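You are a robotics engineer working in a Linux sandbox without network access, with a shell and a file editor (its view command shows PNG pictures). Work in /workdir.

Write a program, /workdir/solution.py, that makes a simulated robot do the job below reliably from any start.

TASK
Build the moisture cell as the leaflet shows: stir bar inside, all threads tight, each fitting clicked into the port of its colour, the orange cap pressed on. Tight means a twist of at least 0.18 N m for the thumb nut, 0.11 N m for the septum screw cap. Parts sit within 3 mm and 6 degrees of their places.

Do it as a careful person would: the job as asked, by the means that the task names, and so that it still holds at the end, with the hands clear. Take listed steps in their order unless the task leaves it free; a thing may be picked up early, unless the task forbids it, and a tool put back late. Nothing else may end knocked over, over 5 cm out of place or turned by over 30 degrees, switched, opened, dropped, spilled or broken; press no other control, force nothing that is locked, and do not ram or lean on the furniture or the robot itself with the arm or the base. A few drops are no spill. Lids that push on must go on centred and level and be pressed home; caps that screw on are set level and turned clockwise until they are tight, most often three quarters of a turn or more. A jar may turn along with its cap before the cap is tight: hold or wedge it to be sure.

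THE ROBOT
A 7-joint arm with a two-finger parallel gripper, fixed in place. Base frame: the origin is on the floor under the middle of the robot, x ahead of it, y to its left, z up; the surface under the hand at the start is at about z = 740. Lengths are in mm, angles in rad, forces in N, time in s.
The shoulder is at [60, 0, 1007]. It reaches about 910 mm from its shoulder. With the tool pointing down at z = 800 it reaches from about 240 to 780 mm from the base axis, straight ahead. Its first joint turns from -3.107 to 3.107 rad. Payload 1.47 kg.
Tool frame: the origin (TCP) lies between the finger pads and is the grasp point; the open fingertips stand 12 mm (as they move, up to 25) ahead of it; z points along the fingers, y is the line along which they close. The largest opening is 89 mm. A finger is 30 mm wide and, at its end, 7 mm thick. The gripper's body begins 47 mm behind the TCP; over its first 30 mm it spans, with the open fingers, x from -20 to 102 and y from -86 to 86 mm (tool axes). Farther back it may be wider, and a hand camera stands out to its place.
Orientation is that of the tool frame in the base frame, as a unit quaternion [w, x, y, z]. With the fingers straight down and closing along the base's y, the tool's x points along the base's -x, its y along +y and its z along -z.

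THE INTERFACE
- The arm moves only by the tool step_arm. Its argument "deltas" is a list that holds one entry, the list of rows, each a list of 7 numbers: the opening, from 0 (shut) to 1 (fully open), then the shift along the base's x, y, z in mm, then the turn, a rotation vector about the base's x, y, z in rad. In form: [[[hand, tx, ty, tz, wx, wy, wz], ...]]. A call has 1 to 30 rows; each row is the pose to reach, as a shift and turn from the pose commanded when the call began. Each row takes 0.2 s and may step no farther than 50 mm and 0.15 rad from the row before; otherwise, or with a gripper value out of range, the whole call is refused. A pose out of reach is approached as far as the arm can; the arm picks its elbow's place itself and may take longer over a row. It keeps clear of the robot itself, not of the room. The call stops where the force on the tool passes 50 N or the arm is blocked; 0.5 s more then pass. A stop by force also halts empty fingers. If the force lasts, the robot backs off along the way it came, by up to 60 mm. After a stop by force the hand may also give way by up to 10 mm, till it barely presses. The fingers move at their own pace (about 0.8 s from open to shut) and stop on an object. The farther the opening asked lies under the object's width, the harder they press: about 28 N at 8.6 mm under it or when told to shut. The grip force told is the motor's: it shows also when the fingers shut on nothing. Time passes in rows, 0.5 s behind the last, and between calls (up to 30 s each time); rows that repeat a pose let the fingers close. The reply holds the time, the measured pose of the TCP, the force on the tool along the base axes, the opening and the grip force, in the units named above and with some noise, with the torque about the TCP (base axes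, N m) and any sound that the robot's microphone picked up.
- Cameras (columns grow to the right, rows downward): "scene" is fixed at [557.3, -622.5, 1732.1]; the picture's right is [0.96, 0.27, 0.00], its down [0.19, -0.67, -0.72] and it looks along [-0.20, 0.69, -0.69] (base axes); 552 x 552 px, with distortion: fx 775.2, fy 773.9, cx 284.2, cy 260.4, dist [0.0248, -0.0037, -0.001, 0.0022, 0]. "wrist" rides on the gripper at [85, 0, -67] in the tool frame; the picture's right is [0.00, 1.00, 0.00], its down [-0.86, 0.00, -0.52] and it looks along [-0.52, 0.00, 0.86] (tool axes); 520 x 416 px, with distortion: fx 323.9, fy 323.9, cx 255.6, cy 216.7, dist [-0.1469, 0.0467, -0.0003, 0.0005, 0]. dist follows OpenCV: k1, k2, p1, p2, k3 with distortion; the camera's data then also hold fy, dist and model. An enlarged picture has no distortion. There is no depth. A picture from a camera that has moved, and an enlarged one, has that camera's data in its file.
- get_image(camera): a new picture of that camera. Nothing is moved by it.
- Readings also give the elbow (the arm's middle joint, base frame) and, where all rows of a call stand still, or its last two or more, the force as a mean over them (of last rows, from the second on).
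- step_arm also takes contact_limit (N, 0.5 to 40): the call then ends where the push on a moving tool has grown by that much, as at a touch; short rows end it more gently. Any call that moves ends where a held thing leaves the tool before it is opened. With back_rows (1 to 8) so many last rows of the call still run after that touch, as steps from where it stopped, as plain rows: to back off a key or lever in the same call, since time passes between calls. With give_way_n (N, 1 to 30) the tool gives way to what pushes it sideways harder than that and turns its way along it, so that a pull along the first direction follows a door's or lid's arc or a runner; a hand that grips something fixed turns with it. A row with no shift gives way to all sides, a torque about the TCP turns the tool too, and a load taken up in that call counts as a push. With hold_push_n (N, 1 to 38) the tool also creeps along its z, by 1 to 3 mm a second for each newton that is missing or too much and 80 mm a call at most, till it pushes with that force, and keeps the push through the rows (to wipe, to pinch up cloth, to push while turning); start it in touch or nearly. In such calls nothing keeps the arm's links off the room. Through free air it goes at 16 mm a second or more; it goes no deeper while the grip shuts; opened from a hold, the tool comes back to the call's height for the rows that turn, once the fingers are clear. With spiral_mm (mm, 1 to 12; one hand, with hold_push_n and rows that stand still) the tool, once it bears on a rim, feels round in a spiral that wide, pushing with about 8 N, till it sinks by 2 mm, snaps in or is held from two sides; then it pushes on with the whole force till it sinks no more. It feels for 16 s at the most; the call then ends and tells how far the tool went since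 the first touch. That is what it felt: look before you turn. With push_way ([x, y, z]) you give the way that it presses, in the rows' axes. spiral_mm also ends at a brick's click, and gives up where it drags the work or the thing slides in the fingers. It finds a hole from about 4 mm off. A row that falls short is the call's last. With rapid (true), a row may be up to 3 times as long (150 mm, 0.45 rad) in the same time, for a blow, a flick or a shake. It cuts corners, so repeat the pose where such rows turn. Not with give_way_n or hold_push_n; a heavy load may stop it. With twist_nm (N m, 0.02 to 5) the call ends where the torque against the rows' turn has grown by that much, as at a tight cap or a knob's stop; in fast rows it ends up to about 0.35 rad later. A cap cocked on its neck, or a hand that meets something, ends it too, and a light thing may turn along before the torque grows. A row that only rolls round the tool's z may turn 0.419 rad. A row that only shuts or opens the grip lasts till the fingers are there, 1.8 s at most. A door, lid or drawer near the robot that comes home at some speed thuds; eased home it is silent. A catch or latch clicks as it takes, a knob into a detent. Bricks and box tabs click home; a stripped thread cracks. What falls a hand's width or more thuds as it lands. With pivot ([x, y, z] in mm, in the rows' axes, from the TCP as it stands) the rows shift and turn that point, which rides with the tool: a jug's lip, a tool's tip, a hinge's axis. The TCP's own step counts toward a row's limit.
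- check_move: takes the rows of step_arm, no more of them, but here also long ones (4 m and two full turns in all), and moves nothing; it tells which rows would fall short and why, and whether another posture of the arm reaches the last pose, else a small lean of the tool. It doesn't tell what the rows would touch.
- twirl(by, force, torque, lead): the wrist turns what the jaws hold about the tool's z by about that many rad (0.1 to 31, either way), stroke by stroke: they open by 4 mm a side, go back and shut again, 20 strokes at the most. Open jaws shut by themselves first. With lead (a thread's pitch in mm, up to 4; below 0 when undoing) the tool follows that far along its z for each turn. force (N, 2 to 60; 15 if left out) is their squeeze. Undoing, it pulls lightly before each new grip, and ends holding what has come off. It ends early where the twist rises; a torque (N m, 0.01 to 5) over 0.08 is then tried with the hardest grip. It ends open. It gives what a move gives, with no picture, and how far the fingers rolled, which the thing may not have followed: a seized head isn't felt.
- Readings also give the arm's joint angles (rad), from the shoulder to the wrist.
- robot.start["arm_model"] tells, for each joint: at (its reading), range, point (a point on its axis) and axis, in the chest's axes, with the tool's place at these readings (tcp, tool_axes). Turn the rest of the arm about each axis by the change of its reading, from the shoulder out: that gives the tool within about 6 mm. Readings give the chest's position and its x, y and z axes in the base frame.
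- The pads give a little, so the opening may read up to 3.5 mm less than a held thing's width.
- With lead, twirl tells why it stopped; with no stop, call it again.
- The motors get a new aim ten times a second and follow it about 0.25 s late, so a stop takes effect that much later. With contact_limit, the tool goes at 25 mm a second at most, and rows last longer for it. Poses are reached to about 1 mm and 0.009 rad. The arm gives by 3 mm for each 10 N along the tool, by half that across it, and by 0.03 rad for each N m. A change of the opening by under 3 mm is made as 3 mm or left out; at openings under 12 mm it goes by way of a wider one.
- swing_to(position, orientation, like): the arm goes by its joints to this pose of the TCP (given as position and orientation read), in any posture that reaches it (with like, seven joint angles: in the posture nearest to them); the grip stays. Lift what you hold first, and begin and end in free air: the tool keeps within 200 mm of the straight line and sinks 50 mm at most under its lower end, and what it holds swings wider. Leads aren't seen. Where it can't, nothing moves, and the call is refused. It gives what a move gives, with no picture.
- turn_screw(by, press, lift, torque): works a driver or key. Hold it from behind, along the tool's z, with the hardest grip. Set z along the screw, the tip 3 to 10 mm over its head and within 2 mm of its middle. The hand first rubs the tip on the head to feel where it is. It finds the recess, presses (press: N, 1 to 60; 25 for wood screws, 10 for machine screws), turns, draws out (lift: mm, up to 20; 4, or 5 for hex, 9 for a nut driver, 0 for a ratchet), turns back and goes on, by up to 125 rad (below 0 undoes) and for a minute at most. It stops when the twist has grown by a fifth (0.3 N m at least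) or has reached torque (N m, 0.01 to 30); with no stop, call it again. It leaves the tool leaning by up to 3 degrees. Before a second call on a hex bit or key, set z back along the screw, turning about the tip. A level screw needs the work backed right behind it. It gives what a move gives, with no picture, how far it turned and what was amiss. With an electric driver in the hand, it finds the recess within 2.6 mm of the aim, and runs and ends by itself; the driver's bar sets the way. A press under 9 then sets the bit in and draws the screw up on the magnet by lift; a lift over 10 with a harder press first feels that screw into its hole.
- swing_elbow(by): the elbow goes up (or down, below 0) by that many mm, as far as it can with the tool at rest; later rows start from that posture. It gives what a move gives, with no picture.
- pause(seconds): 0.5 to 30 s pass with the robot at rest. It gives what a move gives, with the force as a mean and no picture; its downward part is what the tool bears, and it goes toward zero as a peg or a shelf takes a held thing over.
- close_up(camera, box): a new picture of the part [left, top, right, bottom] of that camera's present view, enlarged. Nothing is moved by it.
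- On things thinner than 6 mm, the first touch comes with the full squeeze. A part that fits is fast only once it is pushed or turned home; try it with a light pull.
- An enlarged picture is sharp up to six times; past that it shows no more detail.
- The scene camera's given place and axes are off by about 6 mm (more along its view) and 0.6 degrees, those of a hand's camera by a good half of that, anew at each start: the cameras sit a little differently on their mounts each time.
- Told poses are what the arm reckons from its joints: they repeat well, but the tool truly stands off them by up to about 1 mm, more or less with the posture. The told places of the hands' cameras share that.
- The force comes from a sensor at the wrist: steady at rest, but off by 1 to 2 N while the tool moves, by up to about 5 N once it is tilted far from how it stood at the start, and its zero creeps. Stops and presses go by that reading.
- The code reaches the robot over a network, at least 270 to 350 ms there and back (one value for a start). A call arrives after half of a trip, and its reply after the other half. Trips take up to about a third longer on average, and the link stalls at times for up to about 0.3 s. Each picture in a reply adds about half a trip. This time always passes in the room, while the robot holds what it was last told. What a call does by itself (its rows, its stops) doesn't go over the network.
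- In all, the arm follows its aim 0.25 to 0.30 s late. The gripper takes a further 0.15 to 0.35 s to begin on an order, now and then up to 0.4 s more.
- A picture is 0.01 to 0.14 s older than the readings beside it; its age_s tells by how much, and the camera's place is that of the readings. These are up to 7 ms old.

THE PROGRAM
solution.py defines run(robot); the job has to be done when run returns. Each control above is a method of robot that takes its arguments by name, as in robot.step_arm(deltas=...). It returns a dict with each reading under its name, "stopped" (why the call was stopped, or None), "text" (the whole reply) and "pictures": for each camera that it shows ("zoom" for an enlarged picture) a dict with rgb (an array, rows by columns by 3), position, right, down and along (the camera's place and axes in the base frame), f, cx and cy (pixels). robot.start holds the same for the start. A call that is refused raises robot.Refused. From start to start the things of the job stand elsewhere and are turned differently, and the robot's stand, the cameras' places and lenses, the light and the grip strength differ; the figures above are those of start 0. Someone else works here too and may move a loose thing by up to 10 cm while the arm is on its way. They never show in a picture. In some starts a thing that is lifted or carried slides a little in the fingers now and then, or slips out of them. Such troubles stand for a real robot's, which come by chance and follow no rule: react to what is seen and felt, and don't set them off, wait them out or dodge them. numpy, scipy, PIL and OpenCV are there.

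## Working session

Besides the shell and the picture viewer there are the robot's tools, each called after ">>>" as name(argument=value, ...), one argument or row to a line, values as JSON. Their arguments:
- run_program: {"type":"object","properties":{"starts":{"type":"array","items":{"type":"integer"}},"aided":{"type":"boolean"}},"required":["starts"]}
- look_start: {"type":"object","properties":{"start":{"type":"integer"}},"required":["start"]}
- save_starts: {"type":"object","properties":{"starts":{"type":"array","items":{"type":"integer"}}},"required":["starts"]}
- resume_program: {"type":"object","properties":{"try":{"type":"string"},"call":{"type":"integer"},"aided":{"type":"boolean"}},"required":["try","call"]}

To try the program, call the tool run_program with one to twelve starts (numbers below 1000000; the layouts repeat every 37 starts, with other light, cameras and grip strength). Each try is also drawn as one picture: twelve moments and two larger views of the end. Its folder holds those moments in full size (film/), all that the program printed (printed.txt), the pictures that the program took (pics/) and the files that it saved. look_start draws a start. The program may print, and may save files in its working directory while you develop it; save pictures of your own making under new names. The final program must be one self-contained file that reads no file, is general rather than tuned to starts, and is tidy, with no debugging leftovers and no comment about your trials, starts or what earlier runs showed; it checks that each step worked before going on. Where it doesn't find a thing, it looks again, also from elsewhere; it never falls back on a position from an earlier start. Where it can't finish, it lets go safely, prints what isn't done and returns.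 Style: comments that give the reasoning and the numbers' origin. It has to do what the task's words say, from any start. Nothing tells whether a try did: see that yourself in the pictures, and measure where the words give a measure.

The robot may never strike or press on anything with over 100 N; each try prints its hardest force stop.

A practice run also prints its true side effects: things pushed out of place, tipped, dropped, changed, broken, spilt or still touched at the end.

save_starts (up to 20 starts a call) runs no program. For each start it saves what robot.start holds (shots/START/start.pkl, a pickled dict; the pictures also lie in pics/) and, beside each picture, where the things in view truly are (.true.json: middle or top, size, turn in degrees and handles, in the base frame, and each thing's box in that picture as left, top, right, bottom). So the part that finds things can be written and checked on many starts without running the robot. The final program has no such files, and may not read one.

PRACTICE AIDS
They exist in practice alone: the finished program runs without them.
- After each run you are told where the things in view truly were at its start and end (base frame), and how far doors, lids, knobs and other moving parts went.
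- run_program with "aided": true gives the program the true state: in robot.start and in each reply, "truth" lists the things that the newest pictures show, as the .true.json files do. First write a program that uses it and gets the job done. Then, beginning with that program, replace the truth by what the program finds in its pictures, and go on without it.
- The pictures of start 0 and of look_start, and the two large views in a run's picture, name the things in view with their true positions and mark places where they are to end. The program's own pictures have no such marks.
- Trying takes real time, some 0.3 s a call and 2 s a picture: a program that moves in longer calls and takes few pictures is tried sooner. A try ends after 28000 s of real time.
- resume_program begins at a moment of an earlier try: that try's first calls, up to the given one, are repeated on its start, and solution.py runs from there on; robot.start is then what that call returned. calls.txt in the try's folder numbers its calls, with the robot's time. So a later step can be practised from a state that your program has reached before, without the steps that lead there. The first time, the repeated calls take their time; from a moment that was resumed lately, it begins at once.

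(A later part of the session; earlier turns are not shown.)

```bash
cd /workdir; for s in 19 39 45 43 41 42 44 40; do echo "== $s"; grep "^#" runs/020_start$s/log.txt | grep -v "in hand\|## took\|overlay" | sed -n '20,400p' | sed 's/np.float64//g; s/array//g; s/  */ /g; s/\([0-9]\.[0-9][0-9]\)[0-9]*/\1/g' | cut -c1-130 | awk '!(/^# find/ && ++n>14)' | head -60; done 2>/dev/null | head -330
```

```text
== 19
# plan sieve cartridge ((3.23), (0.00), ([-0.2 , 0. , -0.98]), ([-3. , 0. , 50.5]))
# inspect sieve cartridge [-0.78 -0.47 0. ] 0.93 0.64
## TAKEN sieve cartridge 0
## DROP sieve cartridge from [ 57.22 58.77 178.86]
# find sieve cartridge 0.15
## STUDY 49 sieve cartridge 8 [558.77, 336.29, 754.59] 70
# fallen sieve cartridge 0.64 (([525.22, 329.33, 783.13]), ([0.58, 0.82, 0. ]))
## RESULT 49 sieve cartridge at [38.41 25.13 43.04] tilt 90 | truth (([-1.22, -0.33, -0.13]), 90)
# plan sieve cartridge ((4.95), (0.00), ([ 0.98, 0. , -0.2 ]), ([ 3. , 0. , 61.5]))
# inspect sieve cartridge [-0.24 0.12 0. ] 0.93 0.67
## TAKEN sieve cartridge 1
## DROP sieve cartridge from [ 35.01 25.11 161.77]
# find sieve cartridge 0.15
## STUDY 71 sieve cartridge 8 [519.36, 335.33, 754.59] 70
# fallen sieve cartridge 0.01 (([458.28, 263.78, 796.85]), ([-0.13, 0.01, 0.99]))
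# find sieve cartridge 0.63
## STUDY 94 sieve cartridge 8 [659.55, 94.05, 754.59] 35
# fallen sieve cartridge 0.68 (([659.01, 94.12, 747.59]), ([-0.9 , 0.44, 0. ]))
## RESULT 94 sieve cartridge at [299.28 -46.75 7.5 ] tilt 90 | truth (([-1.01, -0.12, 0.41]), 90)
# plan port stopper ((3.01), (2.08), ([ 1., 0., -0.]), ([ 1., 0., 32.]))
# inspect port stopper [-1.31 0.83 0. ] 0.7 0.73
## TAKEN port stopper 0
## DROP port stopper from [338.47 -68.69 51. ]
# find port stopper 0.64
## STUDY 117 port stopper 5 [689.98, 59.98, 754.59] 35
# fallen port stopper 0.64 (([689.19, 59.17, 747.64]), ([0.8, 0.6, 0. ]))
## RESULT 117 port stopper at [345.32 -50.16 7.55] tilt 90 | truth (([-1.19, -0.17, 0.36]), 90)
# plan port stopper ((5.50), (1.11), ([ 1., 0., -0.]), ([ 1., 0., 56.]))
# inspect port stopper [-0.1 0.22 0. ] 0.74 0.74
## TAKEN port stopper 1
## DROP port stopper from [304.69 -42.54 91.88]
# find port stopper 0.58
## STUDY 142 port stopper 5 [662.95, 97.37, 754.59] 70
# fallen port stopper 0.0 None
# find port stopper 0.49
# find port stopper 0.51
# find port stopper 0.51
## RESULT 184 port stopper at [329.92 143.01 7.55] tilt 90 | truth (([-1.79, 0.26, 0.36]), 90)
# plan thumb nut ((2.0), (6.10e-09), ([ 0., 0., -1.]), ([0. , 0. , 8.8]))
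# inspect thumb nut [ 0.42 -0.51 0. ] 0.95 0.7
## TAKEN thumb nut 0
## DROP thumb nut from [-130.6 -92.89 57.97]
# find thumb nut 0.73
## STUDY 207 thumb nut 12 [298.22, 310.25, 754.59] 35
# fallen thumb nut 0.57 (([298.22, 309.32, 747.59]), ([ 0., -0., -1.]))
## RESULT 207 thumb nut at [-108.08 -149.43 7.5 ] tilt 180 | truth (([-1.22, -1.32, 0.41]), 180)
# plan thumb nut None
# park thumb nut
# drag [281.89 278.59 765.7 ] [ 0.22 0.38 -0.9 ] [15. 25.98 0. ]
# find thumb nut 0.73
## STUDY 227 thumb nut 12 [312.90, 334.31, 754.59] 35
# fallen thumb nut 0.52 (([312.72, 333.65, 747.59]), ([ 0., 0., -1.]))
# drag [295.47 302.94 765.7 ] [ 0.22 0.38 -0.9 ] [15. 25.98 0. ]
# find thumb nut 0.84
## STUDY 248 thumb nut 12 [325.75, 358.50, 754.59] 35
# fallen thumb nut 0.53 (([326.03, 357.61, 747.59]), ([ 0., -0., -1.]))
# drag [312.6 332.99 765.07] [ 0. 0. -1.] [15. 25.98 0. ]
# find thumb nut 0.83
## STUDY 267 thumb nut 12 [341.92, 385.60, 754.59] 35
# fallen thumb nut 0.54 (([341.68, 385.22, 747.59]), ([ 0., -0., -1.]))
== 39
# plan drying tube ((3.01), (2.15e-10), ([ 1., 0., -0.]), ([ 1., 0., 46.]))
# inspect drying tube [ 0.66 -0.61 0. ] 0.75 0.64
## TAKEN drying tube 0
## GAVE UP drying tube the hand stopped on its way up (stopped in row 2: the held thing left the tool; the commanded pose is now t
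# plan glass cell ((0.53), (2.17e-11), ([ 0., 0., -1.]), ([ 0. , 0. , 44.8]))
# inspect glass cell [-1.1 2.31 0. ] 0.57 0.42
## TAKEN glass cell 0
## DROP glass cell from [-111.41 28.72 185.37]
# find glass cell 0.24
## STUDY 60 glass cell 10 [166.53, 536.41, 753.98] 35
# fallen glass cell 0.43 (([158.03, 541.92, 783.97]), ([-0.13, -0.18, -0.98]))
## RESULT 60 glass cell at [-271.62 -32.64 44.49] tilt 167 | truth (([-0.03, 0.08, 0.03]), 168)
# plan glass cell None
# park glass cell
# inspect glass cell [ 0.1 -0.32 0. ] 0.55 0.46
# TROUBLE the fingers met something on their way to the glass cell
# plan glass cell None
# park glass cell
# inspect glass cell [-0.19 -1.21 0. ] 0.46 0.44
# TROUBLE swing_to was refused: it found no way there; nothing moved
# plan glass cell None
# park glass cell
# inspect glass cell [0.05 0.48 0. ] 0.33 0.36
# find glass cell 0.33
## STUDY 109 glass cell 10 [154.45, 538.12, 753.98] 35
# fallen glass cell 0.28 (([159.47, 541.85, 788.83]), ([-0.04, -0.19, -0.98]))
# inspect glass cell [ 9.19 -0.7 0. ] 0.1 0.16
# find glass cell 0.32
## STUDY 124 glass cell 10 [155.03, 536.99, 753.98] 35
# fallen glass cell 0.45 (([157.78, 540.77, 784.26]), ([-0.13, -0.17, -0.98]))
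# inspect glass cell [1. 0.3 0. ] 0.4 0.34
## GAVE UP glass cell the fingers met something on their way to the glass cell
# plan orange cap ((0.73), (1.92e-11), ([ 0., 0., -1.]), ([0. , 0. , 5.8]))
# inspect orange cap [-0.19 0.22 0. ] 0.78 0.75
## TAKEN orange cap 0
## DROP orange cap from [331.58 69.5 132.5 ]
# find orange cap 0.66
## STUDY 158 orange cap 7 [630.24, 199.68, 753.98] 35
# fallen orange cap 0.31 (([633.05, 192.61, 777.71]), ([-0.03, 0.4 , -0.92]))
## RESULT 158 orange cap at [311.37 55.65 38.23] tilt 157 | truth (([ 1.95, 8.39, -21.71]), 159)
# plan orange cap None
# park orange cap
# drag [593.15 209.83 766.75] [ 0.14 0.14 -0.98] [ 49.55 -49.45 0. ]
# find orange cap 0.71
## STUDY 177 orange cap 7 [664.79, 177.21, 753.98] 35
# fallen orange cap 0.5 (([668.36, 178.68, 756.1 ]), ([-0.1 , -0.24, 0.97]))
# inspect orange cap [-0.58 -1.8 0. ] 0.4 0.23
# inspect orange cap [1.71 1.54 0. ] 0.92 0.57
# plan orange cap ((0.73), (7.05e-12), ([ 0., 0., -1.]), ([0. , 0. , 5.8]))
# inspect orange cap [ 0.14 -0. 0. ] 0.55 0.58
## TAKEN orange cap 1
## DROP orange cap from [312.51 -81.25 57.13]
# find orange cap 0.66
## STUDY 229 orange cap 7 [473.87, 103.22, 753.98] 35
# fallen orange cap 0.58 (([473.92, 102.29, 752.48]), ([ 0.92, -0.4 , 0. ]))
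## RESULT 229 orange cap at [ 262.52 -120.69 13. ] tilt 90 | truth (([0.08, 0.71, 1.52]), 90)
# plan electrode ((0.51), (1.22e-11), ([ 0., 0., -1.]), ([ 0., 0., 54.]))
# inspect electrode [-0.21 0.23 0. ] 0.77 0.66
## TAKEN electrode 0
## DROP electrode from [198.84 58.94 154.2 ]
== 45
# plan glass cell ((0.53), (5.48e-10), ([ 0., 0., -1.]), ([ 0. , 0. , 44.8]))
# inspect glass cell [ 0.2 -0.25 0. ] 0.66 0.48
## TAKEN glass cell 0
## DROP glass cell from [-110.75 72.9 185.35]
# find glass cell 0.18
## STUDY 49 glass cell 10 [514.23, 542.75, 754.75] 35
# fallen glass cell 0.44 (([524.52, 547.87, 775.28]), ([ 0.02, -0.01, -1. ]))
## RESULT 49 glass cell at [-66.03 181.41 35.02] tilt 178 | truth (([1.48, 0.13, 0.72]), 180)
# plan glass cell None
# park glass cell
# inspect glass cell [ 0.43 -0.19 0. ] 0.62 0.42
# TROUBLE the fingers met something on their way to the glass cell
# plan glass cell None
# park glass cell
# inspect glass cell [1.24 0.62 0. ] 0.5 0.41
# TROUBLE the fingers met something on their way to the glass cell
# plan glass cell None
# park glass cell
# inspect glass cell [-0.43 0.34 0. ] 0.69 0.44
# plan glass cell ((2.63), (0.09), ([ 0.83, 0. , -0.56]), ([ 6. , 0. , 55.8]))
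# inspect glass cell [-9.3 32.81 0. ] 0.15 0.12
# find glass cell 0.42
# plan glass cell ((2.15), (0.09), ([-0.56, 0. , -0.83]), ([-6. , 0. , 51.8]))
# inspect glass cell [ 1.2 -0.37 0. ] 0.44 0.35
## TAKEN glass cell 1
## DROP glass cell from [-194.61 34.21 123.06]
# find glass cell 0.27
## STUDY 120 glass cell 10 [397.94, 504.36, 754.75] 35
# fallen glass cell 0.48 (([399.08, 507.67, 790.28]), ([ 0.15, -0.41, -0.9 ]))
## RESULT 120 glass cell at [-126.38 64.33 50.02] tilt 154 | truth (([0.92, 0.33, 0.72]), 153)
# plan sieve cartridge ((1.75), (4.29e-09), ([ 0., 0., -1.]), ([ 0. , 0. , 48.5]))
# inspect sieve cartridge [ 0.22 -0.57 0. ] 0.91 0.68
## TAKEN sieve cartridge 0
## DROP sieve cartridge from [ -89.11 -131.72 102.2 ]
# find sieve cartridge 0.73
## STUDY 142 sieve cartridge 8 [203.21, 413.96, 754.75] 35
# fallen sieve cartridge 0.74 (([204.38, 413.4 , 747.76]), ([ 0.75, -0.66, 0. ]))
## RESULT 142 sieve cartridge at [-197.53 -139.95 7.5 ] tilt 90 | truth (([0.62, 1.6 , 0.24]), 90)
# plan sieve cartridge ((4.95), (0.01), ([-0.98, 0. , -0.2 ]), ([-3. , 0. , 61.5]))
# inspect sieve cartridge [0.23 0.72 0. ] 0.9 0.76
## TAKEN sieve cartridge 1
## DROP sieve cartridge from [-166.32 -108.8 81.77]
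# find sieve cartridge 0.73
## STUDY 164 sieve cartridge 8 [161.52, 469.22, 754.75] 35
# fallen sieve cartridge 0.67 (([162.37, 468.91, 747.76]), ([ 0.66, -0.75, 0. ]))
## RESULT 164 sieve cartridge at [-266.47 -130.36 7.5 ] tilt 90 | truth (([0.63, 1.09, 0.24]), 90)
# plan lid ((2.0), (5.76e-09), ([ 0., 0., -1.]), ([ 0. , 0. , 19.8]))
# inspect lid [-0.2 -0.29 0. ] 0.86 0.79
## TAKEN lid 0
## DROP lid from [ 1.81 -67.8 149.11]
# find lid 0.69
## STUDY 185 lid 0 [356.82, 261.56, 754.75] 35
# fallen lid 0.76 (([357.12, 261.42, 753.76]), ([0., 0., 1.]))
## RESULT 185 lid at [ 17.95 -139.56 13.5 ] tilt 0 | truth (([0.88, 0.58, 0.24]), 0)
# plan lid ((2.0), (5.27e-09), ([ 0., 0., -1.]), ([ 0. , 0. , 19.8]))
# inspect lid [0.26 0.22 0. ] 0.86 0.8
## TAKEN lid 1
## DROP lid from [ 116.09 -141.06 73.38]
# find lid 0.15
## STUDY 208 lid 0 [428.86, 187.30, 754.75] 70
== 43
# plan port stopper ((3.06), (0.65), ([-0.98, 0. , -0.2 ]), ([-3., 0., 31.]))
# inspect port stopper [-0.32 -0.44 0. ] 0.81 0.73
## TAKEN port stopper 0
## no travel a pose is out of reach
## DROP port stopper from [164.57 75.76 66.54]
# find port stopper 0.69
## STUDY 49 port stopper 5 [596.08, 424.92, 754.66] 35
# fallen port stopper 0.68 (([596.01, 424.67, 747.71]), ([ 0.65, -0.76, 0. ]))
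## RESULT 49 port stopper at [121.5 93.35 7.55] tilt 90 | truth (([-0.01, -0.67, 0.29]), 90)
# plan port stopper ((3.01), (0.01), ([ 1., 0., -0.]), ([ 1., 0., 32.]))
# inspect port stopper [ 0.3 -0.31 0. ] 0.82 0.72
## TAKEN port stopper 1
## DROP port stopper from [109.9 51.64 133.68]
# find port stopper 0.67
## STUDY 74 port stopper 5 [580.36, 424.93, 754.66] 35
# fallen port stopper 0.61 (([581.34, 424.54, 747.71]), ([-1. , 0.08, 0. ]))
## RESULT 74 port stopper at [111.23 82.87 7.55] tilt 90 | truth (([ 0.66, -0.54, 0.29]), 90)
# plan lid ((2.0), (3.89e-12), ([ 0., 0., -1.]), ([ 0. , 0. , 19.8]))
# inspect lid [0.41 0.08 0. ] 0.79 0.81
## TAKEN lid 0
## DROP lid from [ -27.94 -102.49 149.74]
# find lid 0.84
## STUDY 97 lid 0 [324.03, 399.14, 754.66] 35
# fallen lid 0.75 (([324.26, 399.12, 753.66]), ([0., 0., 1.]))
## RESULT 97 lid at [ -52.45 -116.99 13.5 ] tilt 0 | truth (([-0.26, -1.12, 0.34]), 0)
# plan lid ((2.0), (5.33e-12), ([ 0., 0., -1.]), ([ 0. , 0. , 19.8]))
# inspect lid [0.04 0.03 0. ] 0.82 0.81
## TAKEN lid 1
## DROP lid from [-10.19 -91.59 91.36]
# find lid 0.15
## STUDY 120 lid 0 [377.03, 386.39, 754.66] 70
# fallen lid 0.0 None
# find lid 0.15
# find lid 0.15
# find lid 0.15
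## RESULT 161 lid NOT FOUND [(([ -17.9 , -120.77, 13.84]), 0)]
## GAVE UP lid the lid was not found
# plan septum ((4.62), (0.04), ([-0.56, 0. , -0.83]), ([-10., 0., 17.]))
# inspect septum [ 0.44 -0.89 0. ] 0.76 0.67
## TAKEN septum 0
## DROP septum from [-359.44 56.94 63.83]
# find septum 0.51
# find septum 0.55
# find septum 0.54
# find septum 0.54
## RESULT 220 septum at [-330.87 160.74 8. ] tilt 0 | truth (([ 2.97, -1.38, -0.16]), 90)
# plan septum ((5.55), (0.00), ([ 0.71, 0. , -0.71]), ([ 9., 0., 20.]))
# inspect septum [2.27 1.12 0. ] 0.31 0.3
# find septum 0.6
# find septum 0.53
# find septum 0.56
# plan septum ((5.55), (0.00), ([ 0.71, 0. , -0.71]), ([ 9., 0., 20.]))
# inspect septum [0.13 1.82 0. ] 0.26 0.31
# plan septum ((5.55), (0.00), ([ 0.71, 0. , -0.71]), ([ 9., 0., 20.]))
# inspect septum [-0.96 3.17 0. ] 0.3 0.3
# plan septum ((5.55), (0.00), ([ 0.71, 0. , -0.71]), ([ 9., 0., 20.]))
# inspect septum [-1.5 3.7 0. ] 0.3 0.28
# plan septum ((5.55), (0.00), ([ 0.71, 0. , -0.71]), ([ 9., 0., 20.]))
# inspect septum [0.63 1.46 0. ] 0.29 0.31
# TROUBLE the septum could not be taken
== 41
# plan orange cap ((0.73), (2.58e-09), ([ 0., 0., -1.]), ([0. , 0. , 5.8]))
# inspect orange cap [ 0.06 -0.02 0. ] 0.75 0.73
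## TAKEN orange cap 0
## DROP orange cap from [ 230.36 -176.72 58.07]
# find orange cap 0.72
## STUDY 50 orange cap 7 [516.92, -33.90, 754.61] 35
# fallen orange cap 0.61 (([516.48, -33.23, 752.12]), ([ 0., 0., -1.]))
## RESULT 50 orange cap at [ 288.56 -236.54 12. ] tilt 180 | truth (([ 0.52, 0.23, -0.12]), 180)
# plan orange cap None
# park orange cap
# inspect orange cap [-0.27 0.38 0. ] 0.62 0.58
# plan orange cap ((3.14), (0.09), ([-0.83, 0. , -0.56]), ([-4. , 0. , 16.8]))
# inspect orange cap [ 3.83 -2.49 0. ] 0.82 0.8
# plan orange cap ((3.14), (0.09), ([-0.83, 0. , -0.56]), ([-4. , 0. , 16.8]))
# inspect orange cap [ 0.01 -0. 0. ] 0.77 0.79
## TAKEN orange cap 1
## DROP orange cap from [333.95 -95.45 75.09]
# find orange cap 0.75
## STUDY 99 orange cap 7 [637.62, -22.02, 754.61] 35
# fallen orange cap 0.66 (([638.14, -22.18, 752.12]), ([ 0., 0., -1.]))
## RESULT 99 orange cap at [ 366.91 -142.8 12. ] tilt 180 | truth (([-0.14, 0.18, 0.88]), 0)
# plan glass cell ((0.53), (1.15e-09), ([ 0., 0., -1.]), ([ 0. , 0. , 44.8]))
# inspect glass cell [ 1.2 -0.61 0. ] 0.58 0.41
## TAKEN glass cell 0
## DROP glass cell from [-161.06 63.71 85.32]
# find glass cell 0.39
## STUDY 125 glass cell 10 [411.98, 492.22, 754.61] 70
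# fallen glass cell 0.0 None
# find glass cell 0.26
# find glass cell 0.23
## STUDY 163 glass cell 10 [724.73, -182.22, 754.61] 35
# fallen glass cell 0.22 (([ 760.61, -207.39, 798.24]), ([ 0.62, -0.61, 0.49]))
## RESULT 163 glass cell at [ 584.41 -187.47 58.13] tilt 60 | truth (([-372.61, 858.39, -19.24]), 66)
# plan glass cell ((3.11), (0.00), ([ 0.98, 0. , -0.2 ]), ([ 3. , 0. , 57.8]))
# inspect glass cell [ -0.64 -11.88 0. ] 0.1 0.11
# find glass cell 0.15
# find glass cell 0.23
# find glass cell 0.21
## STUDY 205 glass cell 10 [437.15, 103.68, 754.61] 35
# fallen glass cell 0.22 (([430.67, 126.28, 825.94]), ([-0.67, -0.67, 0.3 ]))
# plan glass cell ((2.42), (0.19), ([ 0.83, 0. , -0.56]), ([ 6. , 0. , 55.8]))
# inspect glass cell [-11.45 -12.42 0. ] 0.1 0.1
# find glass cell 0.29
# plan glass cell ((2.15), (0.28), ([-0.56, 0. , -0.83]), ([-6. , 0. , 51.8]))
# inspect glass cell [-5.52 7.41 0. ] 0.05 0.06
# find glass cell 0.24
## STUDY 227 glass cell 10 [577.37, -41.27, 754.61] 70
# fallen glass cell 0.21 (([529.08, 25.02, 827.03]), ([-0.68, -0.68, 0.28]))
# plan glass cell ((2.29), (0.39), ([-0.56, 0. , -0.83]), ([-6. , 0. , 51.8]))
# inspect glass cell [1.16 5.24 0. ] 0.07 0.07
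# find glass cell 0.19
## STUDY 241 glass cell 10 [560.13, 228.57, 754.61] 35
# fallen glass cell 0.17 (([595.4 , 250.59, 783.66]), ([-0.63, 0.62, 0.47]))
## STUDY 248 glass cell 10 [529.08, 25.02, 754.61] 70
# fallen glass cell 0.2 (([508.08, 54.15, 832.95]), ([-0.67, -0.67, 0.31]))
# plan glass cell ((2.24), (0.38), ([-0.56, 0. , -0.83]), ([-6. , 0. , 51.8]))
# inspect glass cell [17.07 -1.77 0. ] 0.08 0.09
# find glass cell 0.16
## STUDY 264 glass cell 10 [729.57, -189.67, 754.61] 35
# fallen glass cell 0.16 (([ 765.55, -210.16, 793.68]), ([ 0.63, -0.62, 0.47]))
== 42
# plan seal ring ((2.8), (3.65e-10), ([ 0., 0., -1.]), ([ 0. , 40.7, 6.8]))
# inspect seal ring [ 0.04 -1.89 0. ] 0.81 0.74
## TAKEN seal ring 0
## DROP seal ring from [-399.4 17.18 55.33]
# find seal ring 0.81
## STUDY 49 seal ring 1 [192.29, 641.37, 755.59] 35
# fallen seal ring 0.78 (([194.25, 641.21, 746.6 ]), ([0., 0., 1.]))
## RESULT 49 seal ring at [-416.27 12.85 5.5 ] tilt 0 | truth (([-1.25, -0.21, -0.6 ]), 0)
# plan seal ring ((2.8), (3.68e-10), ([ 0., 0., -1.]), ([ 0. , 40.7, 6.8]))
# inspect seal ring [-0.03 -0.52 0. ] 0.81 0.74
## TAKEN seal ring 1
## DROP seal ring from [-322.24 -47.08 43.85]
# find seal ring 0.82
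## STUDY 71 seal ring 1 [213.03, 565.06, 755.59] 35
# fallen seal ring 0.84 (([214.14, 564.15, 749.48]), ([-0. , 0.06, 1. ]))
## RESULT 71 seal ring at [-347.81 -27.71 8.38] tilt 3 | truth (([-0.14, -0.15, -0.48]), 3)
# plan glass cell ((0.53), (3.66e-10), ([ 0., 0., -1.]), ([ 0. , 0. , 44.8]))
# inspect glass cell [-0.4 -1.09 0. ] 0.63 0.5
## TAKEN glass cell 0
## DROP glass cell from [-47.71 94.79 158.52]
# find glass cell 0.21
## STUDY 93 glass cell 10 [314.83, 369.96, 755.59] 35
# fallen glass cell 0.13 (([344.48, 416.61, 785.83]), ([ 0.59, -0.59, 0.56]))
## STUDY 101 glass cell 10 [511.18, 434.60, 755.59] 70
```

```bash
cd /workdir; wc -l src/*; cat src/10_geometry* src/20_vision*
```

```text
   219 src/10_geometry.py
   304 src/20_vision.py
   144 src/30_kit.py
   269 src/40_arm.py
   159 src/50_bench.py
   234 src/60_finding.py
   295 src/70_grasps.py
   247 src/80_eyes.py
   195 src/85_hands.py
   308 src/90_build.py
  2374 total
import contextlib
import functools
import itertools
import math

import cv2
import numpy as np
from scipy import linalg, ndimage
from scipy.spatial.transform import Rotation

EX, EY, UP = np.eye(3)


# ---------------------------------------------------------------- geometry

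def unit(v):
    v = np.asarray(v, float)
    return v / np.maximum(np.linalg.norm(v, axis=-1, keepdims=True), 1e-12)


def norm(v):
    return float(np.linalg.norm(v))


def wrap(angle):
    return (angle + math.pi) % (2 * math.pi) - math.pi


def turn(rotvec):
    return cv2.Rodrigues(np.asarray(rotvec, float))[0]


def rotvec_of(R):
    return Rotation.from_matrix(R).as_rotvec()


def heading(angle):
    return np.array([math.cos(angle), math.sin(angle), 0.0])


def bearing(v):
    return math.atan2(v[1], v[0])


def angle_between(a, b):
    return math.atan2(norm(np.cross(a, b)), float(np.dot(a, b)))


def shortest_turn(a, b):
    """The smallest rotation that takes direction a to direction b."""
    return turn(unit(np.cross(a, b)) * angle_between(a, b))


class Pose:
    """A rigid placement: R holds the frame's axes as columns, p is its origin."""

    def __init__(self, p=(0, 0, 0), R=None):
        self.p = np.array(p, float)
        self.R = np.eye(3) if R is None else np.array(R, float)

    def __call__(self, points):
        return np.asarray(points, float) @ self.R.T + self.p

    def __mul__(self, other):
        return Pose(self(other.p), self.R @ other.R)

    def local(self, points):
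        return (np.asarray(points, float) - self.p) @ self.R

    def inverse(self):
        return Pose(-self.p @ self.R, self.R.T)

    def shifted(self, shift):
        return Pose(self.p + shift, self.R)

    def turned(self, R, about):
        return Pose(about + R @ (self.p - about), R @ self.R)

    @property
    def axis(self):
        return self.R[:, 2]

    @property
    def yaw(self):
        return bearing(self.R[:, 0])


def upright(p, yaw=0.0):
    return Pose(p, turn(UP * yaw))


class Lathe:
    """A solid of revolution about its z: outer and inner outlines as (height, radius), rising.

    A clear one hides nothing; on a smooth one the bends of the outline don't show as rims."""

    def __init__(self, outer, inner=None, at=(0, 0, 0), clear=False, smooth=False):
        self.outer = np.array(outer, float)
        self.inner = None if inner is None else np.array(inner, float)
        self.at = np.array(at, float)
        self.clear, self.smooth = clear, smooth
        self.low, self.high = self.outer[0, 0], self.outer[-1, 0]
        self.radius = self.outer[:, 1].max()

    def edges(self, eye, spacing):
        """Points and tangents of the rims and of the flanks that the eye sees edge-on."""
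        eye = eye - self.at
        points, tangents = [], []
        for h, r in [*(self.outer[[0, -1]] if self.smooth else self.outer), *(() if self.inner is None else self.inner)]:
            n = int(np.clip(2 * math.pi * r / spacing, 12, 120))
            a = (np.arange(n) + 0.5) * 2 * math.pi / n
            points.append(np.column_stack([r * np.cos(a), r * np.sin(a), np.full(n, h)]))
            tangents.append(np.column_stack([-np.sin(a), np.cos(a), np.zeros(n)]))
        for (h0, r0), (h1, r1) in zip(self.outer, self.outer[1:]):
            if h1 - h0 < 2.5 and not self.smooth:
                continue
            cosine = (r0 + (r1 - r0) / (h1 - h0) * (eye[2] - h0)) / max(math.hypot(*eye[:2]), 1e-6)
            if abs(cosine) < 1:
                n = int(np.clip((h1 - h0) / spacing, 2, 40))
                for side in (-1, 1):
                    out = heading(bearing(eye) + side * math.acos(cosine))
                    a, b = out * r0 + UP * h0, out * r1 + UP * h1
                    points.append(a + np.outer((np.arange(n) + 0.5) / n, b - a))
                    tangents.append(np.tile(unit(b - a), (n, 1)))
        return np.vstack(points) + self.at, np.vstack(tangents)

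    def holds(self, points, margin):
        q = points - self.at
        h, r = q[..., 2], np.hypot(q[..., 0], q[..., 1])
        inside = (h > self.low + margin) & (h < self.high - margin)
        inside &= r < np.interp(h, *self.outer.T) - margin
        if self.inner is not None:
            inside &= r > np.interp(h, *self.inner.T, left=-1, right=-1) + margin
        return inside

    def distance(self, points):
        """Distance to the stack of cylinders that enclose the outer outline."""
        q = points - self.at
        h, r = q[..., 2], np.hypot(q[..., 0], q[..., 1])
        best = np.full(h.shape, np.inf)
        for (h0, r0), (h1, r1) in zip(self.outer, self.outer[1:]):
            if h1 > h0:
                a, b = r - max(r0, r1), np.maximum(h0 - h, h - h1)
                best = np.minimum(best, np.hypot(np.maximum(a, 0), np.maximum(b, 0))
                                  + np.minimum(np.maximum(a, b), 0))
        return best

    def extent(self, way):
        """How far it reaches in a direction."""
        return float((self.outer @ [way[2], math.hypot(*way[:2])]).max() + self.at @ way)

    def corners(self):
        r = self.radius
        return np.array(list(itertools.product((-r, r), (-r, r), (self.low, self.high)))) + self.at


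class Block:
    """A box, given by its spans along x, y and z."""
    clear = False

    def __init__(self, x, y, z):
        self.spans = np.array([sorted(x), sorted(y), sorted(z)], float)
        self.middle = self.spans.mean(1)
        self.half = (self.spans[:, 1] - self.spans[:, 0]) / 2

    def edges(self, eye, spacing):
        points, tangents = [], []
        for k in range(3):
            i, j = (k + 1) % 3, (k + 2) % 3
            n = int(min(2 * self.half[k] / spacing, 40))
            for a, b in itertools.product(self.spans[i], self.spans[j]):
                line = np.zeros((n, 3))
                line[:, k] = self.spans[k, 0] + (np.arange(n) + 0.5) / max(n, 1) * 2 * self.half[k]
                line[:, i], line[:, j] = a, b
                points.append(line)
                tangents.append(np.tile(np.eye(3)[k], (n, 1)))
        return np.vstack(points), np.vstack(tangents)

    def holds(self, points, margin):
        return (np.abs(points - self.middle) < self.half - margin).all(-1)

    def distance(self, points):
        d = np.abs(points - self.middle) - self.half
        return np.linalg.norm(np.maximum(d, 0), axis=-1) + np.minimum(d.max(-1), 0)

    def extent(self, way):
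        return float(self.middle @ way + self.half @ np.abs(way))

    def corners(self):
        return np.array(list(itertools.product(*self.spans)))


def hidden(points, eye, solids):
    """Which of the points an opaque solid hides from the eye (all in the solids' frame)."""
    rays = unit(eye - points)
    covered = np.zeros(len(points), bool)
    for solid in solids:
        if solid.clear:
            continue
        # Walk each ray only over the stretch where it crosses the solid's bounding box.
        corners = solid.corners()
        with np.errstate(divide='ignore', invalid='ignore'):
            a, b = (corners[0] - points) / rays, (corners[-1] - points) / rays
        enter = np.maximum(np.nanmax(np.minimum(a, b), axis=1), 0.3)
        leave = np.minimum(np.nanmin(np.maximum(a, b), axis=1), np.linalg.norm(eye - points, axis=1))
        k = np.flatnonzero((leave > enter) & ~covered)
        if len(k):
            share = np.linspace(0, 1, 40) ** 1.5
            steps = enter[k, None] + (leave - enter)[k, None] * share
            covered[k] = solid.holds(points[k, None] + steps[..., None] * rays[k, None], 0.05).any(1)
    return covered


def outline(solids, pose, eye, spacing):
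    """The edge points and tangents of a thing, in its own frame, that it doesn't hide itself."""
    own_eye = pose.local(eye)
    points, tangents = (np.vstack(column) for column in zip(*(solid.edges(own_eye, spacing) for solid in solids)))
    keep = ~hidden(points, own_eye, solids)
    return points[keep], tangents[keep]


# ---------------------------------------------------------------- pictures and model fitting

# Hue (degrees), saturation and brightness of the kit's colours, with the bench taken as neutral and 1.
ANY = (-999, 999)
SHADES = {'red': ((-12, 12), (0.4, 1), (0.4, 9)), 'brick': ((0, 18), (0.4, 1), (0.4, 9)),
          'orange': ((13, 34), (0.5, 1), (0.5, 9)), 'tan': ((22, 44), (0.18, 0.72), (0.45, 9)),
          'yellow': ((42, 62), (0.55, 1), (0.5, 9)), 'green': ((110, 155), (0.35, 1), (0.25, 9)),
          'blue': ((205, 245), (0.4, 1), (0.25, 9)), 'black': (ANY, (0, 0.4), (0, 0.78)),
          'grey': (ANY, (0, 0.16), (0.45, 1.7)), 'light': (ANY, (0, 0.16), (0.9, 9)),
          'pale': (ANY, (0, 0.16), (1.15, 9)), 'white': (ANY, (0, 0.16), (1.3, 9)),
          'dim': (ANY, (0, 0.3), (0.3, 1.15)), 'dark': (ANY, (0, 0.4), (0, 0.9))}


class View:
    """One picture with its camera, as told and as corrected."""

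    def __init__(self, picture):
        self.rgb = np.asarray(picture['rgb'], np.float32)
        self.size = np.array(self.rgb.shape[1::-1])
        self.focal = np.array([picture['f'], picture.get('fy', picture['f'])])
        self.centre = np.array([picture['cx'], picture['cy']])
        self.lens = np.array(picture.get('dist', np.zeros(5)), float)
        axes = np.column_stack([picture['right'], picture['down'], picture['along']])
        self.told = Pose(picture['position'], Rotation.from_matrix(axes).as_matrix())
        self.camera = self.told
        self.tool = None
        self.fingers = []  # the robot's own fingers and
        self.screens = []  # whatever else may stand in the way, each as (solids, pose)
        self.bench_colour = np.median(self.rgb.reshape(-1, 3), axis=0)
        self.maps = {}
        self.explained = None  # a mask of the edges that belong to known things

    @property
    def eye(self):
        return self.camera.p

    def project(self, points, camera=None):
        q = (camera or self.camera).local(points)
        depth = np.maximum(q[..., 2], 1e-3)
        x, y = np.clip(q[..., 0] / depth, -1.6, 1.6), np.clip(q[..., 1] / depth, -1.6, 1.6)
        k1, k2, p1, p2, k3 = self.lens
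        r2 = x * x + y * y
        radial = 1 + r2 * (k1 + r2 * (k2 + r2 * k3))
        bent = np.stack([x * radial + 2 * p1 * x * y + p2 * (r2 + 2 * x * x),
                         y * radial + p1 * (r2 + 2 * y * y) + 2 * p2 * x * y], -1)
        return bent * self.focal + self.centre

    def at_height(self, pixel, z):
        """Where the ray through a pixel meets the level z."""
        K = np.array([[self.focal[0], 0, self.centre[0]], [0, self.focal[1], self.centre[1]], [0, 0, 1]])
        x, y = cv2.undistortPoints(np.array([[pixel]], float), K, self.lens)[0, 0]
        ray = self.camera.R @ [x, y, 1]
        return self.eye + ray * (z - self.eye[2]) / ray[2]

    def scale(self, point):
        """Pixels per mm at a point."""
        return self.focal[0] / max(self.camera.local(point)[2], 1.0)

    def shows(self, pixels, border=2):
        return ((pixels >= border) & (pixels < self.size - 1 - border)).all(-1)

    def sees(self, points, border=2):
        """Which points are in the picture with nothing in their way."""
        seen = self.shows(self.project(points), border)
        for solids, pose in self.fingers + self.screens:
            if seen.any():
                seen[seen] = ~hidden(pose.local(points[seen]), pose.local(self.eye), solids)
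        return seen

    def covered(self, things, margin=0.0):
        """A mask of the pixels that things, as (solids, pose), take up with a margin in mm."""
        mask = np.zeros(self.rgb.shape[:2], np.uint8)
        for solids, pose in things:
            for solid in solids:
                points = pose(solid.edges(pose.local(self.eye), 8)[0])
                points = points[self.camera.local(points)[:, 2] > 15]
                if len(points) > 2:
                    rim = cv2.convexHull(np.round(self.project(points)).astype(np.int32))
                    cv2.fillConvexPoly(mask, rim, 1)
                    cv2.polylines(mask, [rim], True, 1, 1 + min(60, round(2 * margin * self.scale(points.mean(0)))))
        return mask > 0

    def balance(self, things):
        """Finds the bench's colour over the picture: a smooth surface through the pixels between things."""
        free = ~self.covered(self.fingers + things, 4)[::6, ::6]
        if free.mean() < 0.05:
            return
        v, u = np.mgrid[-1:1:self.size[1] * 1j, -1:1:self.size[0] * 1j]
        terms = np.stack([np.ones_like(u), u, v, u * u, u * v, v * v], -1)
        known, seen = terms[::6, ::6][free], np.log(cv2.blur(self.rgb, (5, 5))[::6, ::6][free] + 1)
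        miss = seen - np.median(seen, axis=0)
        for tolerance in (0.2, 0.12, 0.08):
            weighted = known.T / (1 + (miss ** 2).mean(1) / tolerance ** 2) ** 2
            surface = np.linalg.solve(weighted @ known + np.diag([0, 1, 1, 3, 3, 3]), weighted @ seen)
            miss = seen - known @ surface
        self.bench_colour = np.exp(terms @ surface)
        self.maps.clear()

    def discount(self, things):
        """Blanks the fingers and the edges of known things, so that no other model is matched to them."""
        self.explained = self.covered(self.fingers, 1).astype(np.uint8)
        for solids, pose in things:
            if self.camera.local(pose.p)[2] > 50:
                points, tangents = outline(solids, pose, self.eye, 4)
                dashes = self.project(pose(points[:, None] + tangents[:, None] * [[-2.5], [2.5]]))
                cv2.polylines(self.explained, np.round(dashes).astype(np.int32), False, 1, round(1 + 2 * self.scale(pose.p)))
        self.maps = {key: image for key, image in self.maps.items() if key[0] != 'slopes'}

    def shrunk(self, image, shrink):
        return cv2.resize(image, None, fx=1 / shrink, fy=1 / shrink, interpolation=cv2.INTER_AREA)

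    def hsv(self, shrink):
        if ('hsv', shrink) not in self.maps:
            ratio = self.shrunk((self.rgb / self.bench_colour).astype(np.float32), shrink)
            hsv = cv2.cvtColor(cv2.GaussianBlur(ratio, (0, 0), 0.6), cv2.COLOR_RGB2HSV)
            hsv[..., 0] -= 360 * (hsv[..., 0] > 300)
            self.maps['hsv', shrink] = hsv
        return self.maps['hsv', shrink]

    def shade(self, colour, shrink=1):
        """How well (0 to 1) each pixel has a colour."""
        if (colour, shrink) not in self.maps:
            (low, high), hsv = np.transpose(SHADES[colour]), self.hsv(shrink)
            outside = np.maximum(low - hsv, hsv - high) / [6, 0.12, 0.2]
            self.maps[colour, shrink] = np.clip(1 - outside, 0, 1).prod(-1).astype(np.float32)
        return self.maps[colour, shrink]

    def slopes(self, shrink):
        """For eight directions, how clearly (0 to 1) an edge with that normal passes each pixel."""
        if ('slopes', shrink) not in self.maps:
            smooth = cv2.GaussianBlur(toned(self.shrunk(self.rgb, shrink)), (0, 0), 0.9)
            gx, gy = (cv2.Sobel(smooth, cv2.CV_32F, dx, 1 - dx) / 3 for dx in (1, 0))
            raw = [np.sqrt(((gx * math.cos(a) + gy * math.sin(a)) ** 2).mean(-1))
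                   for a in np.arange(8) * math.pi / 8]
            # Taking off the crosswise slope discounts print, grain and edges that run another way.
            clean = [np.maximum(raw[k] - raw[(k + 4) % 8] - 1, 0) for k in range(8)]
            maps = np.array([m / (m + 9) for m in clean], np.float32)
            if self.explained is not None:
                maps *= 1 - cv2.dilate(self.shrunk(self.explained, shrink), np.ones((3, 3)))
            self.maps['slopes', shrink] = maps
        return self.maps['slopes', shrink]

    def sample(self, pixels):
        return cv2.remap(self.rgb, pixels.astype(np.float32), None, cv2.INTER_LINEAR, borderMode=cv2.BORDER_REPLICATE)

    def normals(self, points, tangents):
        """Pixels of edge points and the unit normals of the edges there."""
        pixels = self.project(points)
        along = unit(self.project(points + 0.1 * tangents) - pixels)
        return pixels, np.column_stack([-along[:, 1], along[:, 0]])


def toned(rgb):
    """Square-root tone scale: edges between two dark faces count nearly as much as bright ones."""
    return np.sqrt(np.maximum(rgb, 0) + 12) * 22


def find_edges(view, pixels, normals, reach):
    """The strongest near colour step along each normal: its offset in pixels and its height."""
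    steps = np.arange(-math.ceil(reach) - 4, math.ceil(reach) + 4.1, 0.5)
    along = normals[:, ::-1] * [1, -1]
    line = pixels[:, None] + steps[None, :, None] * normals[:, None]
    profile = toned(sum(view.sample(line + k * along[:, None]) for k in (-2, -1, 0, 1, 2)) / 5)
    slope = ndimage.gaussian_filter1d(profile, 2.0, axis=1, order=1, mode='nearest')
    strength = np.sqrt((slope ** 2).mean(-1)) * 6
    mid, before, after = strength[:, 1:-1], strength[:, :-2], strength[:, 2:]
    offsets = steps[1:-1]
    peak = (mid >= before) & (mid > after) & (np.abs(offsets) <= reach)
    best = np.argmax(peak * np.sqrt(mid) * np.exp(-(offsets / reach) ** 2), axis=1)
    k = np.arange(len(best))
    a, b, c = before[k, best], mid[k, best], after[k, best]
    fine = np.clip(0.25 * (a - c) / np.minimum(a - 2 * b + c, -1e-6), -0.25, 0.25)
    return offsets[best] + fine, b * peak[k, best]


def match_edges(view, solids, pose, reach_mm):
    """Pairs the visible model edges with the picture's: own points, found pixels, normals, weights."""
    scale = view.scale(pose.p)
    points, tangents = outline(solids, pose, view.eye, max(0.9, 4 / scale))
    pixels, normals = view.normals(pose(points), tangents @ pose.R.T)
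    keep = view.sees(pose(points), 4)
    points, pixels, normals = points[keep], pixels[keep], normals[keep]
    if not len(points):
        return points, pixels, normals, np.zeros(0)
    offsets, strength = find_edges(view, pixels, normals, max(reach_mm * scale, 1.8))
    # Grain gives steps of about 3 on this tone scale; true edges give 10 and more.
    return points, pixels + offsets[:, None] * normals, normals, np.clip((strength - 4) / 14, 0, 1)


def solve(misfit, x, weights, softness, stiffness):
    """Gauss-Newton with Cauchy weights; `stiffness` ties each unknown weakly to zero."""
    for _ in range(4):
        r = misfit(x)
        J = np.column_stack([(misfit(x + 1e-4 * e) - r) / 1e-4 for e in np.eye(len(x))])
        w = weights / (1 + (r / softness) ** 2)
        A = J.T @ (J * w[:, None]) + np.diag(stiffness)
        x = x - np.linalg.solve(A, J.T @ (w * r) + stiffness * x)
    return x


def nudged(pose, freedom, x, about):
    """The pose after moving by x along the freedoms: rows of (shift in mm, turn in rad about `about`)."""
    move = x @ freedom
    return pose.turned(turn(move[3:]), about).shifted(move[:3])


def freedoms(shifts=(), turns=()):
    """Turns are scaled to 1/30 rad a unit, so that a unit moves a part's edge by about 1 mm."""
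    return np.array([[*s, 0, 0, 0] for s in shifts] + [[0, 0, 0, *np.divide(t, 30)] for t in turns], float)


def middle_of(solids):
    corners = np.vstack([solid.corners() for solid in solids])
    return (corners.min(0) + corners.max(0)) / 2


def fit(views, solids, pose, freedom, reaches=(1.5, 0.8, 0.4, 0.3), stiffness=0.002):
    """Moves a model along its freedoms till its edges lie on those of the pictures.

    Gives the pose and the share of the model's edges that the pictures bear out."""
    start, about = pose, pose(middle_of(solids))
    x = np.zeros(len(freedom))
    stiffness = np.broadcast_to(stiffness, x.shape)
    for reach in reaches:
        pairs = [match_edges(view, solids, pose, reach) for view in views]
        weights = np.concatenate([pair[3] for pair in pairs])
        if weights.sum() < 6:
            return start, 0.0
        scales = [view.scale(about) for view in views]

        def misfit(y):
            moved = nudged(start, freedom, y, about)
            return np.concatenate([((view.project(moved(points)) - found) * normals).sum(1) / scale
                                   for view, scale, (points, found, normals, _) in zip(views, scales, pairs)])

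        pixel = np.concatenate([np.full(len(pair[3]), 1 / scale) for pair, scale in zip(pairs, scales)])
        x = solve(misfit, x, weights, np.maximum(reach / 3, 0.5 * pixel), stiffness)
        pose = nudged(start, freedom, x, about)
    close = np.abs(misfit(x)) < np.maximum(0.25, 0.9 * pixel)
    return pose, float((close * np.minimum(weights * 3, 1)).mean())


def score_map(view, solids, skin, pose, radius, grain):
    """Slides a model over a picture, up to `radius` mm either way in steps of about `grain`.

    Gives the scores (0 to 1), the pixels to a step and the share of the model that is in sight. A score
    is the clearness of the edges under the outline, lessened where the skin's colours are wrong."""
    scale = view.scale(pose(middle_of(solids)))
    shrink = max(1, int(scale * grain + 0.3))
    n = math.ceil(radius * scale / shrink)
    blank = np.zeros((2 * n + 1, 2 * n + 1), np.float32)

    def mean_of(maps, pixels):
        total = blank.copy()
        for image, (u, v) in zip(maps, np.round((pixels + 0.5) / shrink - 0.5).astype(int).tolist()):
            left, top = max(u - n, 0), max(v - n, 0)
            patch = image[top:v + n + 1, left:u + n + 1]
            top, left = top - v + n, left - u + n
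            total[top:top + patch.shape[0], left:left + patch.shape[1]] += patch
        return total / len(pixels)

    points, tangents = outline(solids, pose, view.eye, max(1.5, 2.5 * shrink / scale))
    seen = view.sees(pose(points))
    if seen.sum() < 8:
        return blank, shrink, 0.0
    share = seen.mean()
    pixels, normals = view.normals(pose(points[seen]), tangents[seen] @ pose.R.T)
    ways = np.round(np.arctan2(normals[:, 1], normals[:, 0]) * 8 / math.pi).astype(int) % 8
    scores = mean_of([view.slopes(shrink)[way] for way in ways], pixels)
    if skin:
        colours, spots = skin
        seen = view.sees(pose(spots)) & ~hidden(spots, pose.local(view.eye), solids)
        if not seen.any():
            return blank, shrink, 0.0
        scores *= mean_of([view.shade(colour, shrink) for colour in colours[seen]], view.project(pose(spots[seen]))) ** 2
    return scores, shrink, share


def sweep(view, solids, skin, pose, radius, grain):
    """The best shift of a model in pixels, its score and the share of the model that is in sight."""
    scores, shrink, share = score_map(view, solids, skin, pose, radius, grain)
    v, u = np.unravel_index(np.argmax(scores), scores.shape)
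    return (np.array([u, v], float) - len(scores) // 2) * shrink, float(scores[v, u]), share


def search(view, solids, skin, poses, radius, grain=0.5):
    """The best of some poses after sliding each on its level, and its score."""
    best, best_score = poses[0], 0.0
    for pose in poses:
        shift, score, share = sweep(view, solids, skin, pose, radius, grain)
        score *= min(1, share / 0.6)  # a thing that is mostly out of sight proves little
        if score > best_score:
            middle = pose(middle_of(solids))
            best = pose.shifted(view.at_height(view.project(middle) + shift, middle[2]) - middle)
            best_score = score
    return best, best_score


def evidence(views, solids, skin, pose, slack=1.5):
    """How well all views that have a thing in sight bear its pose out (0 to 1)."""
    scores, shares = np.transpose([sweep(view, solids, skin, pose, slack, slack / 2)[1:] for view in views])
    return float(scores @ shares ** 2 / max(shares @ shares, 0.4))
```

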